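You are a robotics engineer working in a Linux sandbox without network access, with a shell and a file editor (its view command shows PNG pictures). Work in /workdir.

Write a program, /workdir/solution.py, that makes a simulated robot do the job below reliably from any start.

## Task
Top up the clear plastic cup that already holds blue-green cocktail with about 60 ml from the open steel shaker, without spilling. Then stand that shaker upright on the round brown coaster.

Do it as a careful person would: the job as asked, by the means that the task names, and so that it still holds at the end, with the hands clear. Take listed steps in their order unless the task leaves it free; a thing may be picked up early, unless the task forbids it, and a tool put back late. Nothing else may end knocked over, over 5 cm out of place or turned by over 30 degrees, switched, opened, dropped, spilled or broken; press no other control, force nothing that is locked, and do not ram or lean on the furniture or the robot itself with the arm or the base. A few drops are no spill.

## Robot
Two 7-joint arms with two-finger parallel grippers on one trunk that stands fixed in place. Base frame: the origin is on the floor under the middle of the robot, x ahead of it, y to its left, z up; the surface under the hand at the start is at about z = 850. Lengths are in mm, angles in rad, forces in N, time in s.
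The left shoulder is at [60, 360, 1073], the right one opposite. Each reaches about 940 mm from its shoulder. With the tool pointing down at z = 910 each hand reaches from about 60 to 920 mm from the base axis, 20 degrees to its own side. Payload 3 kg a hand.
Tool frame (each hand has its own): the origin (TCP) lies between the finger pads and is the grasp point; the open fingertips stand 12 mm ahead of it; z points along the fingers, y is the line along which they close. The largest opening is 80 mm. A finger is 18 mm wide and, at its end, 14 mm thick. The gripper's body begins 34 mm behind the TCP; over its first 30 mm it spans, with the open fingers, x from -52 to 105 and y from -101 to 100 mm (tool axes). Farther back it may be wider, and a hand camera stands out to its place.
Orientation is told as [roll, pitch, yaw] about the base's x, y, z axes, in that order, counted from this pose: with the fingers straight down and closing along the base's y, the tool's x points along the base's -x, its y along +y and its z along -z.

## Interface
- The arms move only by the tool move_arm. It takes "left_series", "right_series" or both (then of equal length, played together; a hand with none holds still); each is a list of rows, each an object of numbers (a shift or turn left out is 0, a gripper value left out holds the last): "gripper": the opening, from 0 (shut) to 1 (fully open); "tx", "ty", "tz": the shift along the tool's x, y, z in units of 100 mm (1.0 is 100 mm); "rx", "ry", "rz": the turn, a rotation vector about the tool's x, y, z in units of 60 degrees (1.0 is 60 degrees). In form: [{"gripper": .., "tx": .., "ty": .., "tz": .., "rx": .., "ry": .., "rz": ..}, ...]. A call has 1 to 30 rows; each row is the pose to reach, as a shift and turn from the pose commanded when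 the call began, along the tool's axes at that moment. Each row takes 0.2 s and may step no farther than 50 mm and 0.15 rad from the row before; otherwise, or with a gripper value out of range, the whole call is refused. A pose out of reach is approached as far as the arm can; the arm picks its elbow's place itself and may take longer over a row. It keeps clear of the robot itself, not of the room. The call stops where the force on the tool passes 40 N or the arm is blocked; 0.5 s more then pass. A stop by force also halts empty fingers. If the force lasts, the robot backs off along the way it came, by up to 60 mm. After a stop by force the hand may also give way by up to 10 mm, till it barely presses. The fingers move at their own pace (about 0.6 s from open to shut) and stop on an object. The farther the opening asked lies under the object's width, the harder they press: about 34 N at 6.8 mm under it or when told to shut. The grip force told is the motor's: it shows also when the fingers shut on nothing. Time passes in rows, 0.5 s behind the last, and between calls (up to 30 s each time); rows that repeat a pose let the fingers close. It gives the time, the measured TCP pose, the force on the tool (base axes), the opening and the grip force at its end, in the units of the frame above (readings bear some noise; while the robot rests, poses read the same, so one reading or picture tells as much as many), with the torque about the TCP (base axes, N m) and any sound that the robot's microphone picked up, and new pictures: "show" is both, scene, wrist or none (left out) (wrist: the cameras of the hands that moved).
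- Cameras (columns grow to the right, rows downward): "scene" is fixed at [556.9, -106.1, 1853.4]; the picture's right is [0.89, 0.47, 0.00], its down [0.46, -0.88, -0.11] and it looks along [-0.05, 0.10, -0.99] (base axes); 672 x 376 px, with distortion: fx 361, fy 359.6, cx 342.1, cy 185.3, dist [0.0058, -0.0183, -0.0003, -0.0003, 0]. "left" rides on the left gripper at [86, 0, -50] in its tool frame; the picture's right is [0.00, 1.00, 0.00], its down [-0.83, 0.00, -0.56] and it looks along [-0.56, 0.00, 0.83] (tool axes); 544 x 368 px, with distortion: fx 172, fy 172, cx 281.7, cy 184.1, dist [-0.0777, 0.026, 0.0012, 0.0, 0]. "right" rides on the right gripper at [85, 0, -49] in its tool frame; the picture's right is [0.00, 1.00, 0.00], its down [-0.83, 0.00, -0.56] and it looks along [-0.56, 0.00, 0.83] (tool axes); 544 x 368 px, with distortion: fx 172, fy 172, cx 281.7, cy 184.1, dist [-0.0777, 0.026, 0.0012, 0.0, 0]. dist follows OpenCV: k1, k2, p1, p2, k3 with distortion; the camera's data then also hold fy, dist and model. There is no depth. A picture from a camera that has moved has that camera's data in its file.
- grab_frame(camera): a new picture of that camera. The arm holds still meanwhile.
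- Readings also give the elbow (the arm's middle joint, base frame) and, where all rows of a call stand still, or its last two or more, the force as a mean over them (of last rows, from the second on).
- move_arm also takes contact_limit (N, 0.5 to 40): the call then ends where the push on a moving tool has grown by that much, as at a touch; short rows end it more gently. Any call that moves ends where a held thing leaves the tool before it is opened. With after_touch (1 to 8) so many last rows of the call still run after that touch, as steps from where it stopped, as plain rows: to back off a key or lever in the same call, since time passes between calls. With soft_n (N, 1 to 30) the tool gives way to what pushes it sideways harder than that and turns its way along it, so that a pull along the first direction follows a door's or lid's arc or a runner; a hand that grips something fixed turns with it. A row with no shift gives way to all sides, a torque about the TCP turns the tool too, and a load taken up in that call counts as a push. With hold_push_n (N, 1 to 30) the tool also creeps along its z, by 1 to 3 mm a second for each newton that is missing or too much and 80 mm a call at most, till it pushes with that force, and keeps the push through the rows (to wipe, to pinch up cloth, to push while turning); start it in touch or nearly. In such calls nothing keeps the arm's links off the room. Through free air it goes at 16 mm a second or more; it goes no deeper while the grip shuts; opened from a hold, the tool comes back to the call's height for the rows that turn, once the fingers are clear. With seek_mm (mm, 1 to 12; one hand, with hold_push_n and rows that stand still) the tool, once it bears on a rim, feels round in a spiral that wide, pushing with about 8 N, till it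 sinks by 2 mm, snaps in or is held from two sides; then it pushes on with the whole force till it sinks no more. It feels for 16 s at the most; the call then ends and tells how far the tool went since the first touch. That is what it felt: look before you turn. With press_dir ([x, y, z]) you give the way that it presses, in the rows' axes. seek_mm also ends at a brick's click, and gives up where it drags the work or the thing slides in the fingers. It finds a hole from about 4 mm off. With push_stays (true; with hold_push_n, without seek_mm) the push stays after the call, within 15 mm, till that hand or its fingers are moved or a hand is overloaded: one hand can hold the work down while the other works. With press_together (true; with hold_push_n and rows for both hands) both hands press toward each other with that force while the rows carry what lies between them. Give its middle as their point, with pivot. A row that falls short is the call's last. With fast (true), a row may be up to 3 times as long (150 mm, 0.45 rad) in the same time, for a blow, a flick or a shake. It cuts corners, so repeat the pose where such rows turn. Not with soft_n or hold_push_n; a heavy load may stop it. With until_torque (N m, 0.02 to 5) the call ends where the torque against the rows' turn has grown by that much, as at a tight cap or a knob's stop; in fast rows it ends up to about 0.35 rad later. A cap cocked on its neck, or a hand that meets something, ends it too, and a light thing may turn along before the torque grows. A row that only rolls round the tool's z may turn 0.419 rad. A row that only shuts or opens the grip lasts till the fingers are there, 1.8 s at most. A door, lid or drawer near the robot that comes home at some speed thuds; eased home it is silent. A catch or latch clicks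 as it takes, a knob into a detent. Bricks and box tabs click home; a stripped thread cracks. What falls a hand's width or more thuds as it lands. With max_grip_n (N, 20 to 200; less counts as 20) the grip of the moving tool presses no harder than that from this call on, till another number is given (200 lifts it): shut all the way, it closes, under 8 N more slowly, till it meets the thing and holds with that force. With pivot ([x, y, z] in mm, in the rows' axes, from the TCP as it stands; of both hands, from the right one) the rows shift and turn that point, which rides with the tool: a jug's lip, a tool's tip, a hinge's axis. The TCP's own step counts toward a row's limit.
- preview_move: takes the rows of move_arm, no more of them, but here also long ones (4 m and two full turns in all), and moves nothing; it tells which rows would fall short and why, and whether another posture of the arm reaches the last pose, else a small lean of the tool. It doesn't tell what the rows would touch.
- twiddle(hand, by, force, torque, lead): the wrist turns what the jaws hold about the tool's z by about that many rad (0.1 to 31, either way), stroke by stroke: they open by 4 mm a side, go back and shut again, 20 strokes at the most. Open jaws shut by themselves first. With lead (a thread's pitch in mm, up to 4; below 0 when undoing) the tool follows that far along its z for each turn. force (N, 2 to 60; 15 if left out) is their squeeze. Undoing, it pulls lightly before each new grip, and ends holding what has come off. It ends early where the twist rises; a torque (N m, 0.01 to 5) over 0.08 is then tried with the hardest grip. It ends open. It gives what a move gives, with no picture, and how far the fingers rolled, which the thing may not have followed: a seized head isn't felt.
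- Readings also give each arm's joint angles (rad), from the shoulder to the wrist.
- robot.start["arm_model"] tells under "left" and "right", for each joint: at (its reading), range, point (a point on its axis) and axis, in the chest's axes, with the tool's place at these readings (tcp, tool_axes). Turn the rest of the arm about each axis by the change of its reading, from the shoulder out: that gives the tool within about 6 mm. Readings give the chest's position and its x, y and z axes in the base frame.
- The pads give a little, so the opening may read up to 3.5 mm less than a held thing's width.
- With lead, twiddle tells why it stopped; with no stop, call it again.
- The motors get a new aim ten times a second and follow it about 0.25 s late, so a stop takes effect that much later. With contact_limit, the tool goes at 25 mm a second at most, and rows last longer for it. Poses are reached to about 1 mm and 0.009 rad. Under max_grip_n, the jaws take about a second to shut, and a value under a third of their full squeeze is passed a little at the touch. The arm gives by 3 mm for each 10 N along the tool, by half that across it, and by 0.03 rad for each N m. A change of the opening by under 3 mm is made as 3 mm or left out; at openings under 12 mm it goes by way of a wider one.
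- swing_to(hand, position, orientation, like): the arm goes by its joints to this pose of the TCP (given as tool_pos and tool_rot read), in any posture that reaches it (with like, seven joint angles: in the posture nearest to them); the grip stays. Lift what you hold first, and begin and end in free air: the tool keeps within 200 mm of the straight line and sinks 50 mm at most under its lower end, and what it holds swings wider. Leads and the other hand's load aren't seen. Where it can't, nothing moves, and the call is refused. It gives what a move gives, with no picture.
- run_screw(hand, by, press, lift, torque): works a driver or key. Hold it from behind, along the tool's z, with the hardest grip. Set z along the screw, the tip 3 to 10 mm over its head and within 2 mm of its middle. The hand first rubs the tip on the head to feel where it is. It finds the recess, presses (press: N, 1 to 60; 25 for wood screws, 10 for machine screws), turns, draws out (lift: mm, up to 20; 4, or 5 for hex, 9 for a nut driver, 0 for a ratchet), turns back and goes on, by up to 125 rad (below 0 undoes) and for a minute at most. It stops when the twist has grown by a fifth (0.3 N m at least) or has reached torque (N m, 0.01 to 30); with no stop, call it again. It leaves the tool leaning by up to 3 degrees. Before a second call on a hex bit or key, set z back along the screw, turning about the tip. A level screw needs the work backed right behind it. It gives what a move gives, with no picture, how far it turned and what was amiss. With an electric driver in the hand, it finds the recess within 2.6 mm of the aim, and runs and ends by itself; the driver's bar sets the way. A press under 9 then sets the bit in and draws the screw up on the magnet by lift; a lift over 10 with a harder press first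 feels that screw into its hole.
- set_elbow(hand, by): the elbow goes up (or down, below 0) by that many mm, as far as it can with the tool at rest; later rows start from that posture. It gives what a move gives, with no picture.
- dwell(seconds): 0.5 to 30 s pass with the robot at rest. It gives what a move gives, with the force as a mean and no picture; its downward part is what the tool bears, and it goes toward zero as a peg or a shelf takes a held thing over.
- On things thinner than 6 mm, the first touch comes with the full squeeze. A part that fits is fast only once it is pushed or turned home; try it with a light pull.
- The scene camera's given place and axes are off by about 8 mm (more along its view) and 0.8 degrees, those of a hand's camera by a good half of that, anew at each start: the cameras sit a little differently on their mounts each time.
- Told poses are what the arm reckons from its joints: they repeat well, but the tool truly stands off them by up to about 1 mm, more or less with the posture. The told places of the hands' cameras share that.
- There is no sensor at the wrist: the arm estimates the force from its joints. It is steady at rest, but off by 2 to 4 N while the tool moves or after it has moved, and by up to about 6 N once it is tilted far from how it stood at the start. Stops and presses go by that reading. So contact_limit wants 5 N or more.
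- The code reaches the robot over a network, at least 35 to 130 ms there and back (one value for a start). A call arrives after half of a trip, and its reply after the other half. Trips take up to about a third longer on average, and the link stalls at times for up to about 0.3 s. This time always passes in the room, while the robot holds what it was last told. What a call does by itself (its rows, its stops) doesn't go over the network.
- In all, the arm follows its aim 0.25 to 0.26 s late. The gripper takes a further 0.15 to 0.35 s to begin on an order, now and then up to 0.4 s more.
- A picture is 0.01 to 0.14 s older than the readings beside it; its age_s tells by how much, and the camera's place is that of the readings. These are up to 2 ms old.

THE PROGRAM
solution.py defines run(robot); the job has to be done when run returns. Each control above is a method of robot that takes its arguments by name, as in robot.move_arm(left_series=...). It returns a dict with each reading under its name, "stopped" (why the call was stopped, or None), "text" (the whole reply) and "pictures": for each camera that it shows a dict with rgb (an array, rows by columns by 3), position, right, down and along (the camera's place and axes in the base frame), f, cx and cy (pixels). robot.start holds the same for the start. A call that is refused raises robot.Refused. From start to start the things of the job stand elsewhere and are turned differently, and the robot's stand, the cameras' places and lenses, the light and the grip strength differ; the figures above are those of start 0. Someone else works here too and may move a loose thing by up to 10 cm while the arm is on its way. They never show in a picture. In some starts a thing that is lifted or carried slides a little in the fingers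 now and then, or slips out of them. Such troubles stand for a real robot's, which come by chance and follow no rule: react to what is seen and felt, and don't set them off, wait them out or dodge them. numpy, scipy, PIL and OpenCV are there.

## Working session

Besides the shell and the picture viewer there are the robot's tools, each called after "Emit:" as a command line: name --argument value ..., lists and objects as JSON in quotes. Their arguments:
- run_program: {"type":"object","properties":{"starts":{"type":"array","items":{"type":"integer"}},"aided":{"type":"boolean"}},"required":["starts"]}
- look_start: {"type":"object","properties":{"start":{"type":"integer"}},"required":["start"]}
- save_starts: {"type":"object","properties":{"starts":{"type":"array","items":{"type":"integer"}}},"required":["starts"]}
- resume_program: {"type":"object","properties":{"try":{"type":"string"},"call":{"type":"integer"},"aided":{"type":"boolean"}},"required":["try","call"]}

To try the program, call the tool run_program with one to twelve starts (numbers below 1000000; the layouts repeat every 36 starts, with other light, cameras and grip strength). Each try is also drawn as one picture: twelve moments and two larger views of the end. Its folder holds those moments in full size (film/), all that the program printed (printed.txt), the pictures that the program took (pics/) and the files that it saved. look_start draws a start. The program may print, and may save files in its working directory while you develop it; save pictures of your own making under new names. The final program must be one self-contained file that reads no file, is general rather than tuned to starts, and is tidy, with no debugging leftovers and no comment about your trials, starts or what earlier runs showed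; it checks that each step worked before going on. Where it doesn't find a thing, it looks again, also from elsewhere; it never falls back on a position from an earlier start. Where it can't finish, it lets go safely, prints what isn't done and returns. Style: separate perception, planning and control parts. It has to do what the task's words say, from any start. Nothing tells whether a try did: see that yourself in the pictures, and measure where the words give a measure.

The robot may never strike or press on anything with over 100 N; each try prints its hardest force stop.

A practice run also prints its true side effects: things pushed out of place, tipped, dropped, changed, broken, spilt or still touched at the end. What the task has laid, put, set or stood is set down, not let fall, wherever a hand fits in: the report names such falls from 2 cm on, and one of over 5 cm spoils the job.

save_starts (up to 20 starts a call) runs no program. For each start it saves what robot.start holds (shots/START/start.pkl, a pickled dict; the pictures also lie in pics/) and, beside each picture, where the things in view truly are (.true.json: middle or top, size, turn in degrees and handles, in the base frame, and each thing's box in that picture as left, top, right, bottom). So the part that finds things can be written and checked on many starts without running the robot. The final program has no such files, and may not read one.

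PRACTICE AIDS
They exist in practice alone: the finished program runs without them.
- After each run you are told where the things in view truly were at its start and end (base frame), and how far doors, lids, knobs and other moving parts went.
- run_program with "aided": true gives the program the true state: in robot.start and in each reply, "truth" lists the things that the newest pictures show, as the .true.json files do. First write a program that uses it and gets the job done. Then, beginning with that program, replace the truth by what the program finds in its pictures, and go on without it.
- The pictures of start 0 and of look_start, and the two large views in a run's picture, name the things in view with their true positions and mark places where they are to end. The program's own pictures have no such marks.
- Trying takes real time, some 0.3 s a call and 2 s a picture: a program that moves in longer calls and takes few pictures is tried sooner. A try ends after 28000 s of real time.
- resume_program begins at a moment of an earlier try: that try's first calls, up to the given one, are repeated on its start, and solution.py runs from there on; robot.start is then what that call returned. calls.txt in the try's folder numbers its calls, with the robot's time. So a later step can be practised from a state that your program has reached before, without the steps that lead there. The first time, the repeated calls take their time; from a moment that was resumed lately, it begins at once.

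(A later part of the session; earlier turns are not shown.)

```bash
cd /workdir && md5sum solution.py && wc -l solution.py && ls runs | tail -15 && cat runs/024_start164/printed.txt && cat runs/024_start166/printed.txt
```

```text
ada799b2ac87a1b668bf9205615dc1fd  solution.py
1537 solution.py
023_start153
023_start154
023_start155
024_start156
024_start157
024_start158
024_start159
024_start160
024_start161
024_start162
024_start163
024_start164
024_start165
024_start166
024_start167
Poured about 61 ml.
Poured about 65 ml.
```

View /workdir/runs/024_start164/film.png

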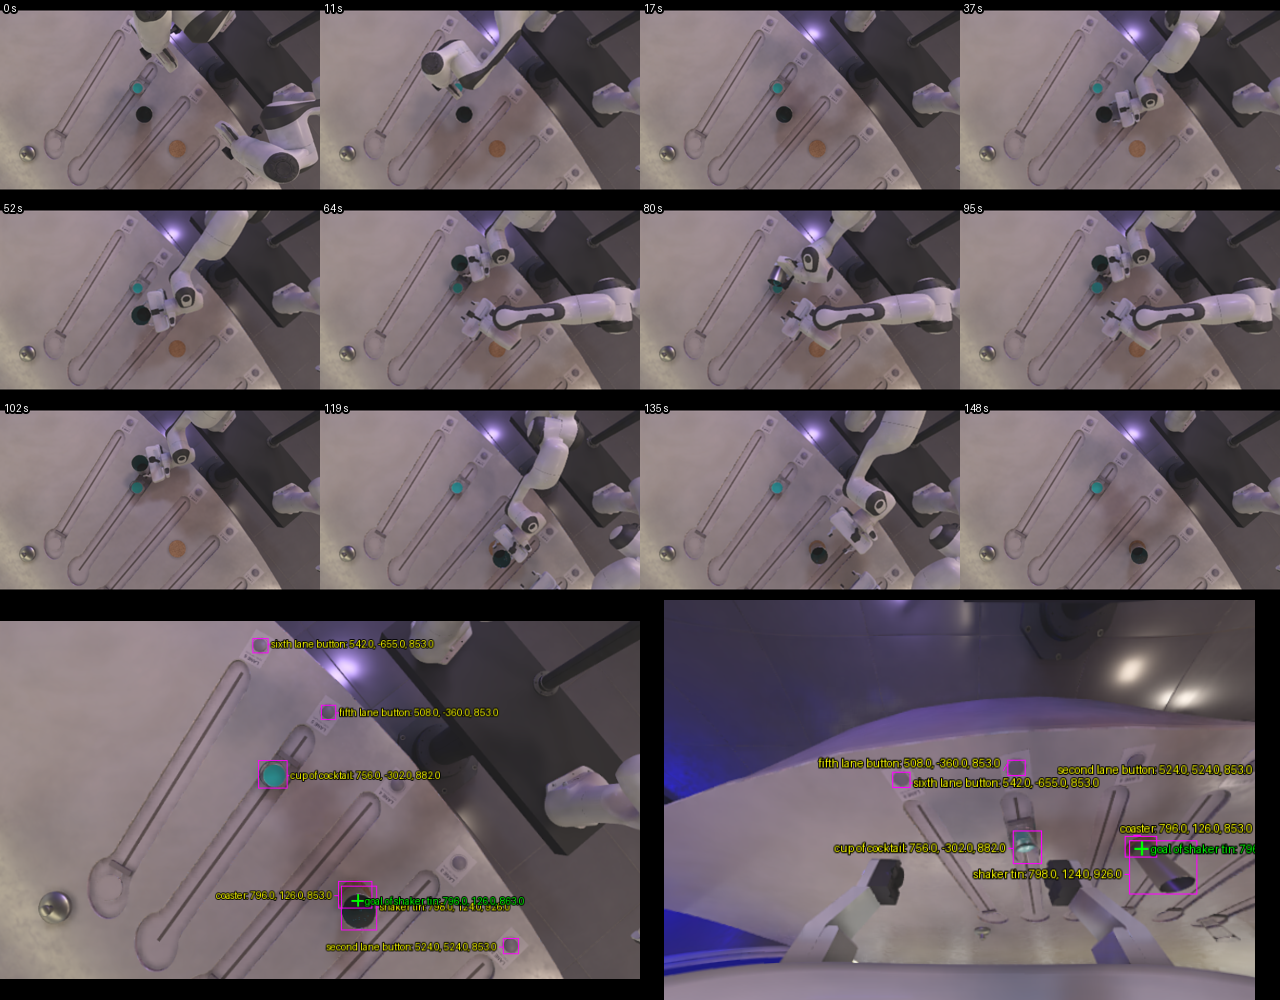

